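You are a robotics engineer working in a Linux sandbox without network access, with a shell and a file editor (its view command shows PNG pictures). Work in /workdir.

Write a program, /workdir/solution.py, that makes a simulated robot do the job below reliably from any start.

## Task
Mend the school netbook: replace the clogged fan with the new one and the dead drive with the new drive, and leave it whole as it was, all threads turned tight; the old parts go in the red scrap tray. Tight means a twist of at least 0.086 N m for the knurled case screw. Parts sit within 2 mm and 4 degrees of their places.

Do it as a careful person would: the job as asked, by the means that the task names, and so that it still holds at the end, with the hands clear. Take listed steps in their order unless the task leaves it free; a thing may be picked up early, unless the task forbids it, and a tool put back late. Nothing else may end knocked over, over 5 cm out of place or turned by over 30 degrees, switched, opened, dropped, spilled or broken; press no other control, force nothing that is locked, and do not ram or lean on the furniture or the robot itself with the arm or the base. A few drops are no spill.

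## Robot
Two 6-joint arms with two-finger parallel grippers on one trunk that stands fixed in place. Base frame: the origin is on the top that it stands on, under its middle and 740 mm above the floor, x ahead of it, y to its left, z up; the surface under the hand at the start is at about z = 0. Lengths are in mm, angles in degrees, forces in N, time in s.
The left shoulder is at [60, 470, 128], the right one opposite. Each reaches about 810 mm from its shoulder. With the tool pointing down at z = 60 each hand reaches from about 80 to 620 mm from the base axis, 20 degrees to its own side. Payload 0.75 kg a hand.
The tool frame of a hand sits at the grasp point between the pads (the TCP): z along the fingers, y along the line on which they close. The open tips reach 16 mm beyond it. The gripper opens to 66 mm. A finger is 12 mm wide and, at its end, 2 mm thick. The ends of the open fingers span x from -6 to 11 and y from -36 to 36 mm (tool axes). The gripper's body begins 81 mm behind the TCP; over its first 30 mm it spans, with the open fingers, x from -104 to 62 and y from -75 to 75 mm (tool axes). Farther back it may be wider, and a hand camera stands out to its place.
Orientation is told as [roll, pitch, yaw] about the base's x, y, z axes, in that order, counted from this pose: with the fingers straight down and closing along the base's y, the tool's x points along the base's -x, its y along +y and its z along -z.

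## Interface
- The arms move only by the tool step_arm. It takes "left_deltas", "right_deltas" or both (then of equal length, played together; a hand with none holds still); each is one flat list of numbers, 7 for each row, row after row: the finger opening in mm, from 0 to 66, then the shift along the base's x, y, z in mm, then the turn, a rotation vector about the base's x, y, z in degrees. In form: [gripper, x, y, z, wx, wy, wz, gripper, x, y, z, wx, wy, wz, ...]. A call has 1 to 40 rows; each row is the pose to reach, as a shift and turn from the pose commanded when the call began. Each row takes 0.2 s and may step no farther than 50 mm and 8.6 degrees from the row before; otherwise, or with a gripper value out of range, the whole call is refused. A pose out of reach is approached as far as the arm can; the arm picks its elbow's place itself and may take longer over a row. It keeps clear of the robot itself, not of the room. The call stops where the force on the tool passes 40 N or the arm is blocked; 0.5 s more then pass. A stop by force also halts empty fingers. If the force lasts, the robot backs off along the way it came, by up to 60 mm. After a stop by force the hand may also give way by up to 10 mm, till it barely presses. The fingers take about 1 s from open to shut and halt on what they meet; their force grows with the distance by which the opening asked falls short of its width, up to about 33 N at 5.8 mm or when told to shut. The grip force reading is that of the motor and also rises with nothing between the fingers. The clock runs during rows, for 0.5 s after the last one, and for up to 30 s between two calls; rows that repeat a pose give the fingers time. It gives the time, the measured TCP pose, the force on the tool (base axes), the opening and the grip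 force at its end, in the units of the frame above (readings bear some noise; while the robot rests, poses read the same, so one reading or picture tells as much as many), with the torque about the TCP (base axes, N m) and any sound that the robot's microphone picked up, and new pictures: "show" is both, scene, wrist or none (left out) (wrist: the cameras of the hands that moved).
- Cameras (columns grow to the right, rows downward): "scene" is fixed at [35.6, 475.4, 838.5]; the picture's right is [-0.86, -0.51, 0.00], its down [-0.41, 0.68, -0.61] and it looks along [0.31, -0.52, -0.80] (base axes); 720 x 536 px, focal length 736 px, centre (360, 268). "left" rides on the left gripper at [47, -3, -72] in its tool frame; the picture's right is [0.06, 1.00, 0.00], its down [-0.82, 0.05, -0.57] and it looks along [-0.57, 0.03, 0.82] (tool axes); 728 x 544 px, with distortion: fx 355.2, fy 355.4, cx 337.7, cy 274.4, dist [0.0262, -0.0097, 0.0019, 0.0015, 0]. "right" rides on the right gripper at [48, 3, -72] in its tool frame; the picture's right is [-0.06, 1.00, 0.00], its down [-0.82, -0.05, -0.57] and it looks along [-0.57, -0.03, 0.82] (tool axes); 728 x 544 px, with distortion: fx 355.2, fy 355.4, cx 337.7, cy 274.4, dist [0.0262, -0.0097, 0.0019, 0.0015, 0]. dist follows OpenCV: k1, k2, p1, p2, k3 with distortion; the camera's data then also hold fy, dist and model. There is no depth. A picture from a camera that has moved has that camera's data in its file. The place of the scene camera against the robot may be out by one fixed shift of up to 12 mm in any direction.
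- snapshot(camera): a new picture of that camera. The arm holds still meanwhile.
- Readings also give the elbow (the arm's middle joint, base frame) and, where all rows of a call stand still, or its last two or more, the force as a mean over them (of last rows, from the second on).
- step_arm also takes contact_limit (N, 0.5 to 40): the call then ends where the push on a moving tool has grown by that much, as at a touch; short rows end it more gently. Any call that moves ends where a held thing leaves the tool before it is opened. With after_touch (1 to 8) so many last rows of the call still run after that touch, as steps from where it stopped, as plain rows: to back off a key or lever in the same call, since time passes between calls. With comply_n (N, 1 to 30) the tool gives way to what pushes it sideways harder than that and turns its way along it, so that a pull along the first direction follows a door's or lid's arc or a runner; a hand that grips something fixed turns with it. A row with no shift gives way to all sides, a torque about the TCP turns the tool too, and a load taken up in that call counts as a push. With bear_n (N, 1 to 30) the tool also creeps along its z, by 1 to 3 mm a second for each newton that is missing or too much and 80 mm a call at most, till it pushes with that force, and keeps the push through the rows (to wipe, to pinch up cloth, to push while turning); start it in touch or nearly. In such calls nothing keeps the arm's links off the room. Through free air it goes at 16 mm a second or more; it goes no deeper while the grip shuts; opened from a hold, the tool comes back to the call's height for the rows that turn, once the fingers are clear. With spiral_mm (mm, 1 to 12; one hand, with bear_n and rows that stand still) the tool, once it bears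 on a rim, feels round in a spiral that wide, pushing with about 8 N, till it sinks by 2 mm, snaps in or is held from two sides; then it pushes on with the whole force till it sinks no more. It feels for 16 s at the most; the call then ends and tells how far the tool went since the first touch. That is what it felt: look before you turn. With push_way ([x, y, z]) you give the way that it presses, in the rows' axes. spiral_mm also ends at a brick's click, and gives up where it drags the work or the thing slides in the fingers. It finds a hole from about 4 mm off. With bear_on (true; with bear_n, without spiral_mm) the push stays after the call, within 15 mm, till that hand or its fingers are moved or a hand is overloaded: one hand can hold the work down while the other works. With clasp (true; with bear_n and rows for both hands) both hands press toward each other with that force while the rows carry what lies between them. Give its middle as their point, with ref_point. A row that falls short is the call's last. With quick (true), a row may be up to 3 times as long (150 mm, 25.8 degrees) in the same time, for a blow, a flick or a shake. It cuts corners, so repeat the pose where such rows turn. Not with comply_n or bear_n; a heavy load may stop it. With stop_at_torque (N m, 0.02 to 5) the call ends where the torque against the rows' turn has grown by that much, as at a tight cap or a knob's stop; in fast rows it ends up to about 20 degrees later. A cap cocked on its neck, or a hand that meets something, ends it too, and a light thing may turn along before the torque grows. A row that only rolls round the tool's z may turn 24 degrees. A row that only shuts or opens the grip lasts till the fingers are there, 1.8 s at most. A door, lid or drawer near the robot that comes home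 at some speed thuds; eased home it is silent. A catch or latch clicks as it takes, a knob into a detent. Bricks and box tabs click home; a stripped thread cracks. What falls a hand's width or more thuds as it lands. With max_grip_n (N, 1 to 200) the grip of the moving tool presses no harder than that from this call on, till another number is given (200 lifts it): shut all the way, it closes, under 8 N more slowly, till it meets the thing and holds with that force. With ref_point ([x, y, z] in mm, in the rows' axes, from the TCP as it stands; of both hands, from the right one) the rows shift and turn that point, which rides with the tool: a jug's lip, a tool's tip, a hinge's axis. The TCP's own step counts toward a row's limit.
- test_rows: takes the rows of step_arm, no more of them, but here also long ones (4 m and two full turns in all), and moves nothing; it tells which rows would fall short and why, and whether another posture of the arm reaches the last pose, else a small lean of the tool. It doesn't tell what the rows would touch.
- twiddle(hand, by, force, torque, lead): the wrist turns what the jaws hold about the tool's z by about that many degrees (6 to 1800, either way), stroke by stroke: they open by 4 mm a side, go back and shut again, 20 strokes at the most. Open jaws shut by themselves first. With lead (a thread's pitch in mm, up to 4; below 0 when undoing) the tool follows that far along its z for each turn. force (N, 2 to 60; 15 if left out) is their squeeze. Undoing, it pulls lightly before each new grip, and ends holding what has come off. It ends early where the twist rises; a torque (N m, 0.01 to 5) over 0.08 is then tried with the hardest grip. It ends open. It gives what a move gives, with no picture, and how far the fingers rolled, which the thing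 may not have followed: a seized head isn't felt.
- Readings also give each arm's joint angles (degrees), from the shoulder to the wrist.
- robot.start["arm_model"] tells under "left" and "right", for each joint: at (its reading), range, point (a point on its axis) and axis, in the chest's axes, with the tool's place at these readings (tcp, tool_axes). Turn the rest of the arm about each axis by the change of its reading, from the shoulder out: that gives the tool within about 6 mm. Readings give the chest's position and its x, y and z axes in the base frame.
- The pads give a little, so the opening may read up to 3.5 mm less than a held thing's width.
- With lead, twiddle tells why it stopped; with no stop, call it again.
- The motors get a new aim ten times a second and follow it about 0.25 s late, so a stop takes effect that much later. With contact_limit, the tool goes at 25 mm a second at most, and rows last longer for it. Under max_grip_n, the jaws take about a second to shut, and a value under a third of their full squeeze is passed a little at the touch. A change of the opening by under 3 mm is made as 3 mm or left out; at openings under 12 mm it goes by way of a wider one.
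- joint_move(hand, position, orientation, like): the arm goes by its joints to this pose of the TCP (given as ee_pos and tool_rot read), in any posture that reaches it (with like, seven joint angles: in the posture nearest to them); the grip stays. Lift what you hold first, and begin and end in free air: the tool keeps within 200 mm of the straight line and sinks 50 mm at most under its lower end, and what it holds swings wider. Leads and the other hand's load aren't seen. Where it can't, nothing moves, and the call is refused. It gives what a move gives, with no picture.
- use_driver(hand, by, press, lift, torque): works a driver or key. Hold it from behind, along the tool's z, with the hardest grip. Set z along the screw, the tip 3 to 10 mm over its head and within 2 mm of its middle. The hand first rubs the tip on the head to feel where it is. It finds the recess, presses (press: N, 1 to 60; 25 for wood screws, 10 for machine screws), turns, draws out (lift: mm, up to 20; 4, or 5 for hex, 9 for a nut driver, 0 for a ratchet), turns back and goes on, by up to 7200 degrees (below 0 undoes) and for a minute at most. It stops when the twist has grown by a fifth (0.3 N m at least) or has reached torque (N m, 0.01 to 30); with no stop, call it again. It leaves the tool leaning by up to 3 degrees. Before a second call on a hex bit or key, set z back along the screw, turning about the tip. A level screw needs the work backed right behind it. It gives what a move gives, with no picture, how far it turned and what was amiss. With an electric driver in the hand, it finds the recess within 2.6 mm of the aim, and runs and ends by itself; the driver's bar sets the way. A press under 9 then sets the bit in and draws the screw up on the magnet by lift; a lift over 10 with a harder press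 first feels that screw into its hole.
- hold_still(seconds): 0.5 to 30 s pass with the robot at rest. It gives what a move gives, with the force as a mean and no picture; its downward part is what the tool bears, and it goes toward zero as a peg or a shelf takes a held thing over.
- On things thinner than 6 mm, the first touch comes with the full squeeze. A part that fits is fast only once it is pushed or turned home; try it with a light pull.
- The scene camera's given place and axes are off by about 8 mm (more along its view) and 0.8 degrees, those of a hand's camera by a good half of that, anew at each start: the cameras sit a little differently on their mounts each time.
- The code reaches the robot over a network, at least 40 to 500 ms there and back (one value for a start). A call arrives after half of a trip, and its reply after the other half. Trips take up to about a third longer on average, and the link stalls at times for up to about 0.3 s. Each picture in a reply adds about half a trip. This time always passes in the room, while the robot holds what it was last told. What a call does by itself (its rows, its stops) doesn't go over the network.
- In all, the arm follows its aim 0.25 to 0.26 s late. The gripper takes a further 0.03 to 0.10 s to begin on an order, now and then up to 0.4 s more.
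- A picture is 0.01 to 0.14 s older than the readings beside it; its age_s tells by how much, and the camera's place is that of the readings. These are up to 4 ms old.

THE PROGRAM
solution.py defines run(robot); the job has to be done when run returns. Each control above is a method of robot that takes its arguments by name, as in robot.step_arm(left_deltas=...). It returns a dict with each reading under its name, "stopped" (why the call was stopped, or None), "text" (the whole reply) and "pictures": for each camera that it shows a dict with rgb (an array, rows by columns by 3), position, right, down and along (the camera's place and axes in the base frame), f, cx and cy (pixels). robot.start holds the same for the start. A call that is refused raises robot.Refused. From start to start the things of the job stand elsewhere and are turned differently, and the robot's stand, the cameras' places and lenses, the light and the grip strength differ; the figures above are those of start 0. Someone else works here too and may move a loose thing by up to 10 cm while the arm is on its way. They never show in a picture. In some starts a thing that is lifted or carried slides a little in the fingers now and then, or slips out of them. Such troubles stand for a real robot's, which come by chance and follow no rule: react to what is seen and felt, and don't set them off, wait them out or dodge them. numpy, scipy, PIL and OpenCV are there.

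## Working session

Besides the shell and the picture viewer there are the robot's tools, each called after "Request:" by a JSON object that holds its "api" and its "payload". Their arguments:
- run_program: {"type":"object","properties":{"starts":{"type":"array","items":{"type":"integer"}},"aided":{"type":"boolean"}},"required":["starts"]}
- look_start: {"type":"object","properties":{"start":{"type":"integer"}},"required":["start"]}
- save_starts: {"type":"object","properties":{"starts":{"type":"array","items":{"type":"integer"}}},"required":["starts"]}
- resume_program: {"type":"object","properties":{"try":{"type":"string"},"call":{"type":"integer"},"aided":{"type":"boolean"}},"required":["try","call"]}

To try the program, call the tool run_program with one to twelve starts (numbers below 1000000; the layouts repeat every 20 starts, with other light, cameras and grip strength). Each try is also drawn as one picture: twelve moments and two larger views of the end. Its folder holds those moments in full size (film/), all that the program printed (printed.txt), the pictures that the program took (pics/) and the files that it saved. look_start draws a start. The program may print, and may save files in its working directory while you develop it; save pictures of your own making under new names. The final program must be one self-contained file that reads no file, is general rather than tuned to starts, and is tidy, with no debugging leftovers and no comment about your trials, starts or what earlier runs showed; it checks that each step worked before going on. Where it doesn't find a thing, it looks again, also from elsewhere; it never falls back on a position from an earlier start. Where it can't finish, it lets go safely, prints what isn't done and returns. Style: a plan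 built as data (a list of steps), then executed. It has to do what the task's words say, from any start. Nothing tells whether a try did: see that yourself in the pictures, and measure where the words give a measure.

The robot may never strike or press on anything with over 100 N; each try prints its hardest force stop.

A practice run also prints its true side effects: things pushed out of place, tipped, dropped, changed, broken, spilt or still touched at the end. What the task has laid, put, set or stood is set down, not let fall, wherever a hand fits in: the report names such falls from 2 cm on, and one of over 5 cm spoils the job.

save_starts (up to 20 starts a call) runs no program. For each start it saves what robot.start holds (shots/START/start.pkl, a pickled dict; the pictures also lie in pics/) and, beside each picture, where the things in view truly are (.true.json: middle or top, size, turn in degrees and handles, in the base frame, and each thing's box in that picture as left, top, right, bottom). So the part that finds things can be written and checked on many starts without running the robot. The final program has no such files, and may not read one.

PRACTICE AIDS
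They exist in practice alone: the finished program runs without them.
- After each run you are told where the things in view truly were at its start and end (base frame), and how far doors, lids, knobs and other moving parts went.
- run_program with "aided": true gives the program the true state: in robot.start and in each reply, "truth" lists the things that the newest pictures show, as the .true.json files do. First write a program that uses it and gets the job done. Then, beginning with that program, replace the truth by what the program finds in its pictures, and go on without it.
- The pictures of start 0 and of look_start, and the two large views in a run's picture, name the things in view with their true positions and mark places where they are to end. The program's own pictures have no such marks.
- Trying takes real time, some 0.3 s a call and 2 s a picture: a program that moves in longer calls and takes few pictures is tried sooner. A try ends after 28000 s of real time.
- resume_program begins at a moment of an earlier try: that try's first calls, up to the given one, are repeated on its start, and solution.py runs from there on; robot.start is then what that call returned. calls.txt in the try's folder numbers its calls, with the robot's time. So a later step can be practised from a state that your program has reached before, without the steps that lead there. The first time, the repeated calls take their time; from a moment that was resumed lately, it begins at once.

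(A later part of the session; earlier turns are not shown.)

```bash
cd /workdir; cat src/70_handling.py
```

```text
# ---------------------------------------------------------------- handling

HIGH, CLEAR = 87.0, 13.0
REST = {"left": (-40, 290, 150), "right": (-40, -290, 150)}


def tool_pose(tips, yaw, lean=0.0, point=FINGERTIPS):
    """The pose with the fingertips here, turned by yaw, and leaning about the line on which they close."""
    return pose(tips, turn((0, 0, yaw)) @ DOWN @ turn((0, lean, 0))) @ pose(-np.array(point))


def comfortable(hand, goal):
    """Whether the arm takes this pose with a well bent elbow and clear of its joints' ends, and can rise from it."""
    angles = hand.arm.posture(goal)
    return (angles is not None and angles[2] > 54 - (180 - tilt(goal)) / 3
            and np.all((angles > hand.arm.limits[:, 0] + 9) & (angles < hand.arm.limits[:, 1] - 9))
            and hand.arm.posture(shifted(goal, z=60)) is not None)


def grip_for(hand, part, *places):
    """The tool's pose in the part's frame, with the least lean that suits all of these places."""
    for yaw in (90, -90):
        for lean in range(0, 34, 3):
            grip = tool_pose((0, 0, part.grip_height), yaw * hand.side, np.sign(yaw) * lean)
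            if all(comfortable(hand, place @ grip) for place in places):
                return grip
    raise Trouble(f"the {part.name} is out of the {hand.name} hand's reach")


def headroom(bench, hand, at):
    """How far the hand has to rise from this pose to pass over what lies there. A load is kept low."""
    if not hand.load:
        return HIGH - moved(at, FINGERTIPS)[2]
    points = moved(at, np.vstack([cloud(gripper_bodies(hand.width), 22), moved(hand.load.place, cloud(hand.load.bodies, 22))]))
    return (np.maximum(bench.ground(points, hand.load, 12), FITTINGS_TOP) - points[:, 2]).max() + CLEAR


def pass_over(bench, hand, goal):
    """Up, across and down, with the fingertips and their load clear of all that lies on the bench."""
    pace, stations = 15 if hand.load else 30, []
    if np.linalg.norm(hand.miss(goal)[:2]) > 8:
        stations = np.array([hand.at, *hand.path(hand.at, hand.angles, goal, 0.68 * pace)])
        heights = stations[:, 2, 3] + [max(0, headroom(bench, hand, at)) for at in stations]
        apart = np.linalg.norm(stations[:, None, :2, 3] - stations[None, :, :2, 3], axis=2)
        stations[:, 2, 3] = (heights - apart).max(1)
    if hand.move(*stations, goal, pace=pace, rest=2):
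        raise Trouble(f"the {hand.name} hand met something on its way")


def travel(bench, hand, goal):
    """Takes a hand to a pose over the work, once the other hand has made way."""
    if bench.working not in (None, hand):
        retire(bench, bench.working)
    bench.working = hand
    pass_over(bench, hand, goal)


def retire(bench, hand):
    pass_over(bench, hand, tool_pose(REST[hand.name], 0))
    if bench.working is hand:
        bench.working = None


def stand_clear(bench):
    for hand in bench.hands.values():
        retire(bench, hand)


def views_round(bench, centre):
    """Views down on a centre from up to three sides, by the nearer free hand as far as it reaches."""
    hands = sorted(bench.hands.values(), key=lambda hand: np.linalg.norm(hand.arm.shoulder - centre))
    stations = []
    for hand, yaw in itertools.product(hands, (0, 90, -60)):
        goals = [tool_pose((*centre[:2], 130), yaw * hand.side, lean if yaw > 0 else -lean) for lean in (0, 10, 20)]
        stations += [(hand, goal) for goal in goals if not hand.load and comfortable(hand, goal)][:1]
    for hand, goal in stations[:3]:
        if hand.grip < OPEN:
            hand.fingers(OPEN)
        travel(bench, hand, goal)
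        yield bench.view(hand)


def searches(bench, last):
    """Views, each with a centre and a radius to search: close by, in the scene picture, then all over the table."""
    for view in views_round(bench, last):
        yield view, last, 115
    stand_clear(bench)
    yield bench.scene(), last, 150
    grid = np.array(list(itertools.product(range(-350, 100, 100), (-220, 0, 220), [0.0])))
    for centre in sorted(grid, key=lambda each: np.linalg.norm(each - last)):
        for view in itertools.islice(views_round(bench, centre), 1):
            yield view, centre, 115


def confirmed(bench, thing):
    """Whether two views from different sides agree on where a thing lies."""
    centre, sightings = thing.middle, []
    for view in views_round(bench, centre):
        if bench.recognise(view, thing, centre, 15):
            note("  sighted", view.hand, thing)
            if any(np.linalg.norm(thing.at[:3, 3] - other) < 8 for other in sightings):
                return True
            sightings.append(thing.at[:3, 3])
    return False


def find(bench, thing):
    """Searches for a thing that isn't where it should be."""
    lost_at, thing.astray = thing.at, True
    for view, centre, radius in searches(bench, thing.middle):
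        if bench.recognise(view, thing, centre, radius):
            note("found", view.hand, thing)
            if confirmed(bench, thing):
                thing.astray, thing.doubt = False, FALLEN
                return
            thing.put(lost_at, None)
    raise Trouble(f"the {thing.name} isn't found")


def spot(bench, hand, part):
    if not bench.sight(bench.look(hand), part, part.doubt):
        part.astray = True
        raise Trouble(f"the {part.name} isn't where it was")


def grasp(bench, hand, part, grip):
    """Brings the open fingers down round a part, to this pose in its frame, and shuts them."""
    above = part.top - moved(part.at @ grip, FINGERTIPS)[2]
    hand.fingers(part.opening)
    travel(bench, hand, shifted(part.at @ grip, z=above + 32))
    spot(bench, hand, part)
    hand.move(shifted(part.at @ grip, z=above + 8), pace=6)
    spot(bench, hand, part)
    hand.settle(shifted(part.at @ grip, z=above + 1.5), aside=1, height=2)
    hand.move(shifted(part.at @ grip, z=2.5), pace=4)
    spot(bench, hand, part)
    hand.settle(part.at @ grip, height=0.9)
    miss = hand.miss(part.at @ grip)
    if np.abs(miss).max() > 2.5:
        raise Trouble(f"the fingers don't get round the {part.name}")
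    hand.fingers(0)
    if abs(hand.width - part.width + 0.5) > 2.5:
        hand.fingers(part.opening)
        raise Trouble(f"the {part.name} isn't between the fingers")
    askew = to_twist(grip @ inv(hand.at) @ part.at)
    part.place = inv(grip) @ from_twist(askew * (0, 1, 1, 1, 0, 0))
    part.holder, hand.load = hand, part
    note("gripped", hand, part, miss, askew)


def lift_out(bench, hand, part):
    """Draws the gripped part straight up, out of its site."""
    begin = hand.at
    goal = shifted(begin, z=max(part.site.depth + 3, 9))
    hand.drag(goal, 1, part.site.pull)
    note("lifted", hand, part, hand.miss(goal))
    if hand.miss(goal)[2] > 3:
        hand.drag(begin, -1, part.site.push)
        let_go(bench, hand, part, part.site)
        raise Trouble(f"the {part.name} doesn't come out")
    inspect(bench, hand, part, GRIPPED)


def inspect(bench, hand, part, cov=STILL):
    """Sees how the part lies in the fingers: as it did, within this spread, or has it slid?"""
    view, before = bench.look(hand), part.place
    kept, slid = (bench.fit(view, part, carried(each, flat(0, 0, part.grip_height))) for each in (cov, SLID))
    fit = slid if len(slid.agreeing) > 1.15 * len(kept.agreeing) + 2 else kept
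    if fit.share > 0.55:
        part.place = hand.mount @ fit.at
    note("in hand", hand, part, len(kept.agreeing), len(slid.agreeing), fit.shown, to_twist(inv(before) @ part.place))
    return view


def locate(bench, part):
    """Finds a part if it has gone astray. A screw that has fallen over is stood up again."""
    for _ in range(4):
        if part.astray:
            find(bench, part)
        if not isinstance(part, Screw) or tilt(part.at) < 15:
            return
        turn_over(bench, part)
    raise Trouble(f"the {part.name} doesn't stand up")


def fetch(bench, hand, part, site):
    """Takes a part up, with a grip that also suits the site that it is meant for."""
    if hand.load is part:
        return
    locate(bench, part)
    if isinstance(part, Screw):
        part.put(flat(*part.at[:3, 3]), part.holder)
    grasp(bench, hand, part, grip_for(hand, part, part.at, bench.where(site)))
    if isinstance(part, Screw):
        hand.move(part.at @ flat(0, 0, 0, 15) @ inv(part.place))
    lift_out(bench, hand, part)


def bring(bench, hand, part, site):
    """Carries the part to just over a site."""
    travel(bench, hand, shifted(bench.where(site), z=site.depth + 14) @ inv(part.place))
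    inspect(bench, hand, part)


def sink(hand, part, place, site):
    """Lowers the part straight on to a place. Tells by how much it stays above it."""
    goal, origin, snug = place @ inv(part.place), part.place[:3, 3], site.depth > 0
    hand.move(shifted(goal, z=site.depth + 5), pace=5)
    hand.settle(shifted(goal, z=site.depth + 3), origin, *((0.5, 1.2, 0.7, 0.5) if snug else (2, 2, 1, 2)))
    hand.drag(shifted(goal, z=-1.5), -1, site.push, 2.5, origin)
    note("down", hand, part, hand.miss(goal, origin))
    return -hand.miss(goal, origin)[2]


def release(hand):
    """Opens the fingers and rises from the load, whose place is in doubt until it is seen."""
    part, hand.load = hand.load, None
    hand.relax()
    part.put(part.at, None)
    part.astray = True
    hand.fingers(part.opening)
    hand.move(shifted(hand.at, z=28), pace=5)


def set_down(bench, hand):
    """Lowers the hand's load until it rests on something, and lets it go."""
    if hand.load:
        hand.drag(shifted(hand.at, z=-hand.load.at[2, 3] - 3), -1, 4)
        release(hand)


def let_go(bench, hand, part, site):
    """Releases a part at a site and sees that it lies there as it should."""
    release(hand)
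    part.site = site
    part.put(bench.where(site), bench.netbook if site.base == "netbook" else None)
    seen = bench.sight(bench.look(hand), part, LET_GO)
    off = to_twist(inv(bench.where(site)) @ part.at)
    note("let go", hand, part, seen, off)
    if not seen or np.hypot(*off[:2]) > site.play or off[2] > 2.5 or np.linalg.norm(off[3:5]) > 3:
        raise Trouble(f"the {part.name} doesn't lie as it should")
    part.astray, part.doubt = False, RESTING


def transfer(bench, hand, part, site):
    """Takes a part to a site."""
    fetch(bench, hand, part, site)
    bring(bench, hand, part, site)
    if sink(hand, part, bench.where(site), site) > (1.8 if site.depth else 3):
        hand.relax()
        raise Trouble(f"the {part.name} doesn't go down")
    let_go(bench, hand, part, site)


def hold_down(bench, hand):
    """Leans the shut fingers on the cover, so that the netbook stays down while the battery is pulled."""
    place = bench.netbook.at @ tool_pose((22, 85 * hand.side, 50), 90 * hand.side, 24)
    hand.fingers(0)
    travel(bench, hand, shifted(place, y=20 * hand.side, z=45))
    bench.look(hand)
    hand.move(shifted(place, z=8), pace=8)
    hand.settle(shifted(place, z=5), aside=1.5, height=2, lean=2, twist=3)
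    hand.drag(shifted(place, z=-2), -1, 3)
    if hand.exert(np.array([0, 0, -18])) or np.abs(hand.miss(place)[:3]).max() > 6:
        raise Trouble("the netbook isn't held down")
    bench.working = None
    note("holding", hand, None, hand.miss(place))


def pull_battery(bench, hand, helper, battery, site):
    """Pulls the battery out of its catch while the helper holds the netbook down, and lays it aside."""
    locate(bench, battery)
    if hand.load is not battery and np.linalg.norm((battery.at - bench.where(SITES["battery bay"]))[:2, 3]) < 8:
        try:
            hold_down(bench, helper)
            fetch(bench, hand, battery, site)
        finally:
            helper.relax()
            helper.move(shifted(helper.at, z=15), shifted(helper.at, y=60 * helper.side, z=50), pace=12)
            retire(bench, helper)
    transfer(bench, hand, battery, site)


def find_tray(bench, hand, tray):
    if tray.astray or not bench.sight(bench.look(hand), tray, RESTING):
        find(bench, tray)
        tray.put(flat(*tray.at[:2, 3], max(tray.at[2, 3], 0), wrap(heading(tray.at), 180)), None)


def scrap(bench, hand, part, tray, site):
    """Lays an old part in the tray. If the tray is gone meanwhile, the part is put back for the search."""
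    if not hand.load:
        retire(bench, hand)
        find_tray(bench, hand, tray)
    fetch(bench, hand, part, site)
    travel(bench, hand, tray.at @ flat(0, -55, 35) @ inv(part.place))
    if not bench.sight(inspect(bench, hand, part), tray, RESTING):
        transfer(bench, hand, part, part.site)
        raise Trouble("the tray has been moved")
    note("tray", hand, tray)
    transfer(bench, hand, part, site)


# ---------------------------------------------------------------- the screws

SWING = 160.0
STROKE = 2 * SWING / 360 * PITCH
PROOF = 0.1
STEEPEST = 34.0
ON_AXIS = (0, 0, TIP)


def start_screw(bench, hand, screw, site):
    """Stands a screw in its hole. A touch on the cover beside the hole tells how deep it goes in."""
    fetch(bench, hand, screw, site)
    bring(bench, hand, screw, site)
    beside = Site(site.base, shifted(site.place, 8, 0, site.depth), 0, 10, 3, 0)
    above = sink(hand, screw, bench.where(beside), beside)
    screw.put(shifted(screw.at, z=-above), hand)
    hand.move(shifted(hand.at, z=6), pace=3)
    inspect(bench, hand, screw)
    if sink(hand, screw, bench.where(site), site) > 1.4:
        hand.relax()
        raise Trouble(f"the {screw.name} misses its hole")
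    let_go(bench, hand, screw, site)


def has_room(bench, hand, goal, screw):
    """Whether the hand, open round a screw, can take this pose without touching anything else."""
    points = moved(goal, cloud(gripper_bodies(screw.opening), 10))
    return np.all(points[:, 2] > bench.ground(points, screw, 1.5) + 1) and comfortable(hand, goal)


def fallen_grips(bench, screw):
    """The grips across the head of a fallen screw, those that lean most toward its cap first."""
    x, y, _ = screw.at[:3, 2]
    angle = min([*LIES, tilt(screw.at)], key=lambda each: abs(each - tilt(screw.at)) + 12 * (each not in LIES))
    for lean, side, hand in itertools.product((STEEPEST, 25, 15, 0, -20), (90, -90), bench.hands.values()):
        for yaw in range(0, 360, 30) if angle > 150 else [np.degrees(np.arctan2(x, -y))]:
            lying = tipped(screw.middle, yaw, angle)
            slant = max(angle - lean, angle / 2)
            grip = pose(HEAD, turn((-slant, 0, 0))) @ tool_pose((0, 0, -0.7 if angle > 150 else -2.5), side)
            if not hand.load and has_room(bench, hand, lying @ grip, screw):
                yield hand, lying, grip, slant


def in_holder(screw, slant):
    """The sites in its holder for a screw gripped at this slant; from them it drops upright."""
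    angle = max(slant - STEEPEST, 0)
    stance = pose((0, 0, 2.5 + angle / 10), turn((angle, 0, 0))) @ pose((0, 0, -2.5))
    return [screw.stand._replace(place=screw.stand.place @ flat(0, 0, 0, yaw) @ stance)
            for yaw in (90, 120, 60, 150, 180, 0, 330) if angle < 25]


def on_table(screw, slant):
    """The sites on the table for a screw gripped at this slant; at them it lies with its cap toward the left arm."""
    site, angle = SITES["middle of the table"], max(slant - STEEPEST, min(tilt(screw.at), 90))
    height = 8.8 * np.sin(np.radians(angle)) + 4.5 * abs(np.cos(np.radians(angle)))
    return [site._replace(place=site.place @ tipped((0, 0, height), yaw, angle))
            for yaw in (180, 150, 210, 120) if angle < 115]


def righting(bench, screw):
    """The best way to a fallen screw's holder or, where no wrist can turn it that far, to a handier place."""
    grips = list(fallen_grips(bench, screw))
    for sites, (hand, lying, grip, slant) in itertools.product((in_holder, on_table), grips):
        for site in sites(screw, slant):
            if has_room(bench, hand, bench.where(site) @ grip, screw):
                return hand, lying, grip, site
    screw.astray = True
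    raise Trouble(f"no hand gets at the fallen {screw.name}")


def turn_over(bench, screw):
    hand, lying, grip, site = righting(bench, screw)
    note("turn over", hand, screw, round(tilt(lying)), to_twist(grip), to_twist(site.place))
    screw.put(lying, None)
    grasp(bench, hand, screw, grip)
    try:
        hand.move(shifted(hand.at, z=12), pace=4)
        inspect(bench, hand, screw, SLID)
        bring(bench, hand, screw, site)
        if sink(hand, screw, bench.where(site), site) < 3:
            release(hand)
    finally:
        set_down(bench, hand)


def over_screw(hand, screw, wrist):
    """The upright pose on a screw's head with the wrist at this angle."""
    goal = tool_pose(moved(screw.at, (0, 0, screw.grip_height)), 0, 0, ON_AXIS)
    return goal @ flat(0, 0, 0, wrist - hand.arm.spin * hand.arm.posture(goal)[5])


def centre_on(bench, hand, screw, wrist, aside=0.9):
    """Brings the open fingers round a screw's head."""
    if abs(hand.wrist - wrist) > 6:
        hand.roll(wrist - hand.wrist)
    bench.look(hand)
    goal = over_screw(hand, screw, wrist)
    miss = hand.miss(goal, ON_AXIS)
    if np.hypot(*miss[:2]) > aside or abs(miss[2]) > 1.3 or np.hypot(*miss[3:5]) > 1:
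        hand.settle(goal, ON_AXIS, height=1, lean=0.8, twist=5)
        hand.relax()
    note("on screw", hand, screw, miss)
    if np.abs(hand.miss(goal, ON_AXIS)[:3]).max() > 2.5:
        raise Trouble(f"the fingers don't get round the {screw.name}")


def spot_screw(bench, hand, screw, cov):
    """Where a screw shows in its hole."""
    view = bench.look(hand)
    fit = bench.fit(view, screw, cov)
    screw.astray = fit.share < 0.5
    if screw.astray:
        raise Trouble(f"the {screw.name} isn't seen")
    return view.camera @ fit.at


def in_its_hole(bench, screw):
    """Whether a screw stands in its hole. If it was missed there, it is searched for."""
    if screw.astray:
        place = screw.place
        locate(bench, screw)
        if np.linalg.norm((screw.at - bench.where(screw.site))[:2, 3]) < 4:
            screw.place, screw.holder = place, bench.netbook
    return screw.holder is bench.netbook


def reach_screw(bench, hand, screw, wrist):
    hand.fingers(screw.opening)
    travel(bench, hand, shifted(over_screw(hand, screw, wrist), z=40))
    for height in (16, 3):
        spot_screw(bench, hand, screw, RESTING)
        hand.move(shifted(over_screw(hand, screw, wrist), z=height), pace=6)


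def set_rise(screw, rise):
    """Notes how far the screw stands out of its thread."""
    screw.place = shifted(screw.site.place, z=np.clip(rise, 0, THREAD) - THREAD)


def rise_of(screw):
    return screw.place[2, 3] - screw.site.place[2, 3] + THREAD


def seen_rise(bench, hand, screw):
    """Draws the fingers off a screw and sees how far it stands out of its thread."""
    hand.move(shifted(hand.at, z=22), pace=6)
    rise = rise_of(screw) + (spot_screw(bench, hand, screw, RISEN) - screw.at)[2, 3]
    note("rise", hand, screw, round(rise, 1))
    return rise


def loosen(bench, hand, screw, rise):
    """A stroke that brings a screw to this rise. Where it may come free, the hand bears down to keep it in its hole."""
    centre_on(bench, hand, screw, SWING)
    hand.fingers(0)
    begin, before = hand.at, rise_of(screw)
    set_rise(screw, rise)
    lift, loose = rise_of(screw) - before, rise > THREAD - 1
    stopped = hand.roll(-2 * SWING, 1.5 if loose else -lift)
    if loose:
        goal = shifted(begin @ flat(0, 0, 0, hand.wrist - SWING), z=lift + 0.7)
        note("loose", hand, screw, hand.miss(goal, ON_AXIS))
        hand.drag(goal, -1, 3, 2, ON_AXIS)
        hand.relax()
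    hand.fingers(screw.opening)
    if stopped:
        raise Trouble(f"the {screw.name} doesn't turn")


def undo(bench, hand, screw):
    """Turns a screw out of its thread, and a turn more."""
    if not in_its_hole(bench, screw):
        return
    reach_screw(bench, hand, screw, SWING)
    for rise in np.arange(rise_of(screw), THREAD + 0.7, STROKE):
        loosen(bench, hand, screw, rise + STROKE)
    rise = seen_rise(bench, hand, screw)
    if rise < THREAD - 1.6:
        set_rise(screw, rise - 1)
        raise Trouble(f"the {screw.name} is still in its thread")


def resists(bench, hand, screw, by, torque, **options):
    """A clockwise stroke with a fresh grip. Tells whether it met this torque."""
    centre_on(bench, hand, screw, -SWING)
    stopped = hand.roll(by, min(by / 360 * PITCH, rise_of(screw)), regrip=screw.opening, stop_at_torque=torque, **options)
    set_rise(screw, rise_of(screw) - (hand.wrist + SWING if stopped else by) / 360 * PITCH)
    note("stroke", hand, screw, torque, round(hand.wrist + SWING), bool(stopped))
    if stopped:
        hand.fingers(screw.opening)
    return "torque" in (stopped or "")


def tighten(bench, hand, screw):
    """Runs a screw home, gives it a slow last twist, and proves that it holds more than the torque asked."""
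    if not in_its_hole(bench, screw):
        start_screw(bench, bench.hands["left"], screw, screw.site)
    set_rise(screw, rise_of(screw))
    reach_screw(bench, hand, screw, -SWING)
    if not any(resists(bench, hand, screw, 2 * SWING, PROOF) and rise_of(screw) < 1 for _ in range(12)):
        raise Trouble(f"the {screw.name} doesn't run home")
    set_rise(screw, 0)
    resists(bench, hand, screw, 20, 2 * PROOF, pace=2.5)
    if not any(resists(bench, hand, screw, 30, PROOF, pace=11) for _ in range(3)):
        raise Trouble(f"the {screw.name} isn't tight")
    rise = seen_rise(bench, hand, screw)
    if rise > 2:
        set_rise(screw, rise)
        raise Trouble(f"the {screw.name} isn't down")
```

```bash
cd /workdir; cat src/80_plan.py; echo ------; cat dev/h.py; echo -----; cat dev/drop.py; echo ----; cat dev/d1.py dev/d2.py; echo ----; cat dev/off.py; echo; cat dev/ed.py dev/m.py dev/v2.py
```

```text
# ---------------------------------------------------------------- the job

def survey(bench):
    """Finds the board, and lets each hand learn from a few pictures where it truly is."""
    if not bench.find_board():
        raise Trouble("the board isn't seen")
    for hand in bench.hands.values():
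        fixes = [bench.view(hand).fixed]
        travel(bench, hand, tool_pose((-60, 130 * hand.side, 140), 40 * hand.side, 10))
        fixes.append(bench.look(hand).fixed)
        retire(bench, hand)
        fixes.append(bench.look(hand).fixed)
        if sum(fixes) < 2:
            raise Trouble(f"the {hand.name} hand doesn't see the board")
    bench.things["table"].place = flat(0, bench.hands["right"].arm.shoulder[1])


def check(bench, *parts):
    """Sees that these parts still lie at their sites."""
    for part in parts:
        place = bench.where(part.site)
        seen = any(bench.sight(view, part, LET_GO) for view in views_round(bench, place[:3, 3]))
        note("check", None, part, seen, to_twist(inv(place) @ part.at))
        if not seen or np.linalg.norm((part.at - place)[:2, 3]) > part.site.play + 1:
            raise Trouble(f"the {part.name} isn't at its place")


def put_back(bench, hand):
    if hand.load:
        transfer(bench, hand, hand.load, hand.load.site)


PLAN = [
    ("find the work", survey),
    ("take the battery out", pull_battery, "right", "left", "battery", "table"),
    ("undo the right screw", undo, "right", "right screw"),
    ("undo the left screw", undo, "left", "left screw"),
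    ("stand the left screw in a holder", transfer, "left", "left screw", "far holder"),
    ("stand the right screw in a holder", transfer, "left", "right screw", "near holder"),
    ("lay the cover aside", transfer, "right", "cover", "board's free corner"),
    ("scrap the clogged fan", scrap, "left", "clogged fan", "tray", "tray's left half"),
    ("fit the new fan", transfer, "right", "new fan", "fan pocket"),
    ("scrap the dead drive", scrap, "left", "dead drive", "tray", "tray's right half"),
    ("fit the new drive", transfer, "right", "new drive", "drive pocket"),
    ("put the cover on", transfer, "right", "cover", "cover recess"),
    ("start the right screw", start_screw, "left", "right screw", "right hole"),
    ("start the left screw", start_screw, "left", "left screw", "left hole"),
    ("tighten the left screw", tighten, "left", "left screw"),
    ("tighten the right screw", tighten, "right", "right screw"),
    ("put the battery in", transfer, "right", "battery", "battery bay"),
    ("check the work", check, "battery", "cover", "dead drive", "clogged fan"),
    ("take the hands away", stand_clear),
]
GIVE_UP = [(text.format(name), action, name) for name in ("left", "right") for text, action in (
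    ("put back what the {} hand holds", put_back), ("empty the {} hand", set_down), ("clear the {} hand", retire))]
ATTEMPTS = 6


def perform(bench, text, action, *names):
    """One step, tried again where it goes wrong. Tells whether it is done."""
    known = {**bench.hands, **bench.things, **SITES}
    for _ in range(ATTEMPTS):
        try:
            action(bench, *(known[name] for name in names))
            return True
        except Exception as trouble:
            print(f"{text}: {trouble}")
    return False


def run(robot):
    bench = Bench(robot)
    for number, step in enumerate(PLAN):
        if not perform(bench, *step):
            for other in GIVE_UP:
                perform(bench, *other)
            print("Not done:", "; ".join(text for text, *_ in PLAN[number:]))
            return
    print("The netbook is mended.")
------


import pickle, time, os, copy, sys
np.set_printoptions(precision=1,suppress=True,linewidth=190,floatmode='fixed')
OUT=open('notes.txt','w',buffering=1)
def say(*w): print(*w,file=OUT)
class Rec:
    def __init__(s,r): s.r=r; s.start=r.start; s.Refused=r.Refused; s.log=[('start',{},r.start)]; s.n0=0; s.last=r.start; s.truth={}; s.grab(r.start)
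    def grab(s,rep):
        if 't' in rep and 'left_ee_pos' in rep: s.last=rep
        s.screws=[t for t in rep.get('truth',[]) if 'screw' in t['name']]
        for t in rep.get('truth',[]):
            if 'centre' in t:
                old=s.truth.get(t['name'])
                if old and t['name'] in('new fan','new drive','red scrap tray') and np.linalg.norm(np.subtract(old['centre'],t['centre']))>6 and BENCH and all(h.load is None or h.load.name!=t['name'] for h in BENCH.hands.values()): say(f'   MOVED [{s.n}]',t['name'],old['centre'],old['yaw'],'->',t['centre'],t['yaw'],t['tilt'])
                s.truth[t['name']]=t
    def __getattr__(s,n):
        def f(**kw):
            rep=getattr(s.r,n)(**kw); s.log.append((n,kw,{a:b for a,b in rep.items() if a!='pictures'})); s.grab(rep); s.pic=rep.get('pictures')
            if rep.get('heard') or rep.get('stopped'): say(f'   !! [{s.n}]',rep.get('heard'),(rep.get('stopped') or '')[:90])
            return rep
        return f
    @property
    def n(s): return s.n0+len(s.log)-1
REC=None; SHOTS=[]; BENCH=None
TN={'cover':'service cover','battery':'long-life battery','netbook':'school netbook','tray':'red scrap tray'}
def truth(p):
    t=REC.truth.get(TN.get(p.name,p.name)); b=REC.truth.get('blue work board')
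    if not b: return ''
    o=np.array([b['centre'][0]+5,b['centre'][1],0])
    if 'screw' in p.name: t=min(REC.screws,key=lambda t:np.linalg.norm(t['centre']-o-p.at[:3,3]),default=None)
    return '' if not t else f"T{(t['centre']-o).astype(int).tolist()}y{t['yaw']+90:.0f}t{t['tilt']}".replace(', ',',')
def note(tag,hand=None,part=None,*rest):
    w=[f'[{REC.n}]',tag]
    if hand: w+=[hand.name[0].upper()+str(hand.width)]
    if part: w+=[part.name,to_twist(part.at),truth(part)]
    say(*w,*rest)
_view=Bench.view
def view(s,hand):
    before=hand.at
    v=_view(s,hand); picture=REC.pic[hand.name]; d=np.linalg.norm(hand.at[:3,3]-before[:3,3])
    if not v.fixed: say(f'   no fix #{len(SHOTS)}')
    elif d>1.5 and len(SHOTS)>5: say(f'   jump #{len(SHOTS)} {d:.1f}')
    p=dict(picture); p['rgb']=cv2.imencode('.jpg',np.asarray(p['rgb']),[1,95])[1]
    SHOTS.append(dict(pic=p,cam=v.camera,h=hand.name,tag=str(REC.n),tool=hand.at,mount=hand.mount,width=hand.width,things={k:t.at for k,t in s.things.items()},holders={k:t.holder and t.holder.name for k,t in s.things.items()},doubt=hand.arm.doubt(hand.angles),hands={k:h.at for k,h in s.hands.items()}))
    return v
Bench.view=view
_drag=Hand.drag; _play=Hand.play
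def drag(s,goal,way,most,*a,**k):
    tr=[]
    def play(c,**o):
        r=_play(s,c,**o); m=s.miss(goal); tr.append(f'{m[2]:.1f}/{s.push(shifted(goal,z=100*way)):.0f}' +(f'({m[0]:.1f},{m[1]:.1f})' if VERB else '')); return r
    s.play=play
    try: return _drag(s,goal,way,most,*a,**k)
    finally: del s.play; say('     drag',*tr)
Hand.drag=drag; VERB=False
def checkpoint(b,name):
    r=b.robot; b.robot=None
    for h in b.hands.values(): h.robot=None; h.reply={k:v for k,v in h.reply.items() if k!='pictures'}
    def plain(o):
        if isinstance(o,(Thing,Hand)): return ('ref',o.name)
        if isinstance(o,Site): return ('site',tuple(o))
        return o
    d=dict(n=REC.n,truth=REC.truth,hands={k:{a:(v.__dict__ if a=='arm' else plain(v)) for a,v in h.__dict__.items()} for k,h in b.hands.items()},
      things={k:{a:plain(v) for a,v in t.__dict__.items() if a not in('looks','bodies','width','grip_height','opening','height')} for k,t in b.things.items()},extra={k:plain(v) for k,v in b.__dict__.items() if k not in('robot','hands','things','netbook')})
    os.makedirs('cp',exist_ok=True); pickle.dump(d,open(f'cp/{name}.pkl','wb')); b.robot=r
    for h in b.hands.values(): h.robot=r
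def restore(path):
    d=pickle.load(open(path,'rb')); b=Bench.__new__(Bench); b.robot=REC; REC.n0=d['n']; REC.truth={**d['truth'],**REC.truth}
    b.hands={k:Hand.__new__(Hand) for k in d['hands']}; b.things=things(); b.netbook=b.things['netbook']; known={**b.things,**b.hands}; b.working=None
    def full(v):
        if isinstance(v,tuple) and len(v)==2 and isinstance(v[0],str): return known[v[1]] if v[0]=='ref' else Site(*v[1])
        return v
    b.__dict__.update({a:full(x) for a,x in d['extra'].items()})
    for k,v in d['hands'].items():
        h=b.hands[k]; h.__dict__.update({a:full(x) for a,x in v.items()}); h.arm=Arm.__new__(Arm); h.arm.__dict__.update(v['arm']); h.robot=REC; h.reply=REC.start
    for k,v in d['things'].items(): b.things[k].__dict__.update({a:full(x) for a,x in v.items()})
    return b
def begin(robot,path=None):
    global REC,BENCH
    REC=Rec(robot); BENCH=restore('/workdir/runs/'+path) if path else Bench(REC); return BENCH
def end():
    pickle.dump(SHOTS,open('shots.pkl','wb')); pickle.dump([(n,k,{a:b for a,b in r.items() if a!='pictures'}) for n,k,r in REC.log],open('log.pkl','wb'))
_perform=perform; _print=print
def print(*w,**k):
    _print(*w,**k)
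    if 'file' not in k:
        _print('>>',*w,file=OUT); e=sys.exc_info()[1]
        if e is not None and not isinstance(e,Trouble):
            import traceback; traceback.print_exc(file=OUT); traceback.print_exc(file=sys.stdout)
STEP=[0]
def perform(b,*step):
    checkpoint(b,STEP[0]); say(f'== {STEP[0]} {step[0]} call {REC.n} t={REC.last["t"]}'); STEP[0]+=1
    return _perform(b,*step)
_run=run; _Bench=Bench; RESUME=None
def run(robot):
    global Bench,PLAN
    b=begin(robot,RESUME and f'{RESUME[0]}/cp/{RESUME[1]}.pkl')
    if RESUME: STEP[0]=RESUME[1]; PLAN=PLAN[RESUME[1]:RESUME[2] if len(RESUME)>2 else None]
    class Bench(_Bench):
        def __new__(c,r): return b
    try: _run(REC)
    finally: end()
-----


ARM={}; RNG=None
_step=Hand.step
def step(s,rows,**o):
    global RNG
    rows=np.array(rows,float).reshape(-1,7)
    if RNG is None: RNG=np.random.default_rng(int(abs(REC.start['left_ee_pos'][0]*1000))+SEED)
    if s.load and ARM.get(s.load.name,0)>0 and np.linalg.norm(rows[-1,1:3])>45 and not INSIDE[0]:
        ARM[s.load.name]-=1
        k=int(RNG.integers(2,len(rows)-1)); rows=rows[:k+2].copy(); rows[k:,0]=min(66,s.load.width+8); part,s.load=s.load,None
        _step(s,rows,**o); s.lead=np.zeros(6); part.put(part.at,None); part.astray=True
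        say('DROP',part.name,part.at[:3,3]); s.robot.hold_still(seconds=1.5)
        raise Trouble('dropped on purpose')
    return _step(s,rows,**o)
Hand.step=step; INSIDE=[0]; SEED=0
_turn_over=turn_over
def turn_over(*a):
    INSIDE[0]+=1
    try: _turn_over(*a)
    finally: INSIDE[0]-=1
def arm(name):
    def f(b): ARM[name]=1
    return ('arm '+name,f)
def forward(b,hand,screw,site,hole):
    fetch(b,hand,screw,hole); bring(b,hand,screw,hole); ARM[screw.name]=ARM.get('next',0); ARM['next']=0
    transfer(b,hand,screw,site)
def again(name,site,hole):
    def f(b): ARM['next']=1
    def g(b):
        s=b.things[name]
        if ARM['next']: forward(b,b.hands['left'],s,SITES[site],SITES[hole])
        else: transfer(b,b.hands['left'],s,SITES[site])
    return [('arm',f),('drop again '+name,g)]
----


ARM={}; RNG=None
_step=Hand.step
def step(s,rows,**o):
    global RNG
    rows=np.array(rows,float).reshape(-1,7)
    if RNG is None: RNG=np.random.default_rng(int(abs(REC.start['left_ee_pos'][0]*1000))+SEED)
    if s.load and ARM.get(s.load.name,0)>0 and np.linalg.norm(rows[-1,1:3])>45 and not INSIDE[0]:
        ARM[s.load.name]-=1
        k=int(RNG.integers(2,len(rows)-1)); rows=rows[:k+2].copy(); rows[k:,0]=min(66,s.load.width+8); part,s.load=s.load,None
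        _step(s,rows,**o); s.lead=np.zeros(6); part.put(part.at,None); part.astray=True
        say('DROP',part.name,part.at[:3,3]); s.robot.hold_still(seconds=1.5)
        raise Trouble('dropped on purpose')
    return _step(s,rows,**o)
Hand.step=step; INSIDE=[0]; SEED=0
_turn_over=turn_over
def turn_over(*a):
    INSIDE[0]+=1
    try: _turn_over(*a)
    finally: INSIDE[0]-=1
def arm(name):
    def f(b): ARM[name]=1
    return ('arm '+name,f)
def forward(b,hand,screw,site,hole):
    fetch(b,hand,screw,hole); bring(b,hand,screw,hole); ARM[screw.name]=ARM.get('next',0); ARM['next']=0
    transfer(b,hand,screw,site)
def again(name,site,hole):
    def f(b): ARM['next']=1
    def g(b):
        s=b.things[name]
        if ARM['next']: forward(b,b.hands['left'],s,SITES[site],SITES[hole])
        else: transfer(b,b.hands['left'],s,SITES[site])
    return [('arm',f),('drop again '+name,g)]
PLAN=[PLAN[0],PLAN[2],arm('right screw'),PLAN[5]]+again('right screw','near holder','right hole')*3


ARM={}; RNG=None
_step=Hand.step
def step(s,rows,**o):
    global RNG
    rows=np.array(rows,float).reshape(-1,7)
    if RNG is None: RNG=np.random.default_rng(int(abs(REC.start['left_ee_pos'][0]*1000))+SEED)
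    if s.load and ARM.get(s.load.name,0)>0 and np.linalg.norm(rows[-1,1:3])>45 and not INSIDE[0]:
        ARM[s.load.name]-=1
        k=int(RNG.integers(2,len(rows)-1)); rows=rows[:k+2].copy(); rows[k:,0]=min(66,s.load.width+8); part,s.load=s.load,None
        _step(s,rows,**o); s.lead=np.zeros(6); part.put(part.at,None); part.astray=True
        say('DROP',part.name,part.at[:3,3]); s.robot.hold_still(seconds=1.5)
        raise Trouble('dropped on purpose')
    return _step(s,rows,**o)
Hand.step=step; INSIDE=[0]; SEED=0
_turn_over=turn_over
def turn_over(*a):
    INSIDE[0]+=1
    try: _turn_over(*a)
    finally: INSIDE[0]-=1
def arm(name):
    def f(b): ARM[name]=1
    return ('arm '+name,f)
def forward(b,hand,screw,site,hole):
    fetch(b,hand,screw,hole); bring(b,hand,screw,hole); ARM[screw.name]=ARM.get('next',0); ARM['next']=0
    transfer(b,hand,screw,site)
def again(name,site,hole):
    def f(b): ARM['next']=1
    def g(b):
        s=b.things[name]
        if ARM['next']: forward(b,b.hands['left'],s,SITES[site],SITES[hole])
        else: transfer(b,b.hands['left'],s,SITES[site])
    return [('arm',f),('drop again '+name,g)]
_P=PLAN; PLAN=[]
for st in _P:
    names=[n for n in st[2:] if n in('battery','cover','clogged fan','dead drive','new fan','new drive')]
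    if names and st[1] is not check: PLAN.append(arm(names[0]))
    PLAN.append(st)
_ord=[s for s in PLAN if 'tighten' not in s[0]]
PLAN=_ord
----
import os,time; os.environ['PARTS']='10,20,30,40,50,60,70,80'
import lib
from lib import *
def note(*a): pass
lib.note=note
def load(path):
    d=pickle.load(open('/workdir/runs/'+path,'rb')); b=Bench.__new__(Bench); b.robot=None
    b.hands={k:Hand.__new__(Hand) for k in d['hands']}; b.things=things(); b.netbook=b.things['netbook']; known={**b.things,**b.hands}; b.working=None
    def full(v):
        if isinstance(v,tuple) and len(v)==2 and isinstance(v[0],str): return known[v[1]] if v[0]=='ref' else Site(*v[1])
        return v
    b.__dict__.update({a:full(x) for a,x in d['extra'].items()})
    for k,v in d['hands'].items():
        h=b.hands[k]; h.__dict__.update({a:full(x) for a,x in v.items()}); h.arm=Arm.__new__(Arm); h.arm.__dict__.update(v['arm'])
    for k,v in d['things'].items(): b.things[k].__dict__.update({a:full(x) for a,x in v.items()})
    return b

def sub(p,a,b):
    p='/workdir/src/'+p; s=open(p).read(); assert s.count(a)==1,(p,a,s.count(a)); open(p,'w').write(s.replace(a,b))
def between(p,a,b,new):
    p='/workdir/src/'+p; s=open(p).read(); i=s.index(a); j=s.index(b,i) if b else len(s); open(p,'w').write(s[:i]+new+s[j:])
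import sys; sys.path.insert(0,'/workdir/dev')
from lib import *
ims=[]
for a in sys.argv[2:]:
    run,idx=a.split(':'); S=pickle.load(open(f'/workdir/runs/{run}/shots.pkl','rb'))
    for i in map(int,idx.split(',')):
        im=np.ascontiguousarray(shot(S[i])['rgb'][::-1,::-1,:3]); im=cv2.resize(im,None,fx=.7,fy=.7,interpolation=cv2.INTER_AREA); cv2.putText(im,f"{run[-2:]} {i} {S[i]['tag']}",(5,15),0,.5,(255,255,0)); ims.append(im)
grid(ims,'/workdir/v/a.png',int(sys.argv[1]))
from off import *
from t7 import crop
# v2.py THING RUN:i,j ... : landmark fit (top row) and thing fit (crop)
name=sys.argv[1]; ims=[]; cr=[]
for a in sys.argv[2:]:
    run,idx=a.split(':'); S=pickle.load(open(f'/workdir/runs/{run}/shots.pkl','rb'))
    for i in map(int,idx.split(',')):
        s=S[i]; b,v=offline(s); t=b.things[name]
        nb=b.showing(b.with_riders(b.netbook),v,np.eye(4)); nb[:,7]+=.15; o=np.vstack([b.showing([b.things['board']],v,np.eye(4)),nb])
        f=Fit(v,o,inv(v.camera),carried(2*s['doubt']+spread(.3,.1),s['tool']))
        o2=b.showing([t],v,t.at); g=Fit(v,o2,inv(v.camera)@t.at,RESTING)
        print(run,i,'landmarks',len(f.agreeing),f.shown,'thing',len(g.agreeing),g.shown,len(o2),to_twist(inv(t.at)@v.camera@g.at))
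        ims.append(np.ascontiguousarray(cv2.resize(overlay(v,[(o,f.at,f.agreeing)],2),None,fx=.26,fy=.26,interpolation=cv2.INTER_AREA)[::-1,::-1]))
        l=moved(g.at,HEAD); cr.append(crop(overlay(v,[(o2,g.at,g.agreeing)],3),v.project(l)*3+1,3*20*355/l[2],283))
grid(ims+cr,'/workdir/v/a.png',len(ims))
```

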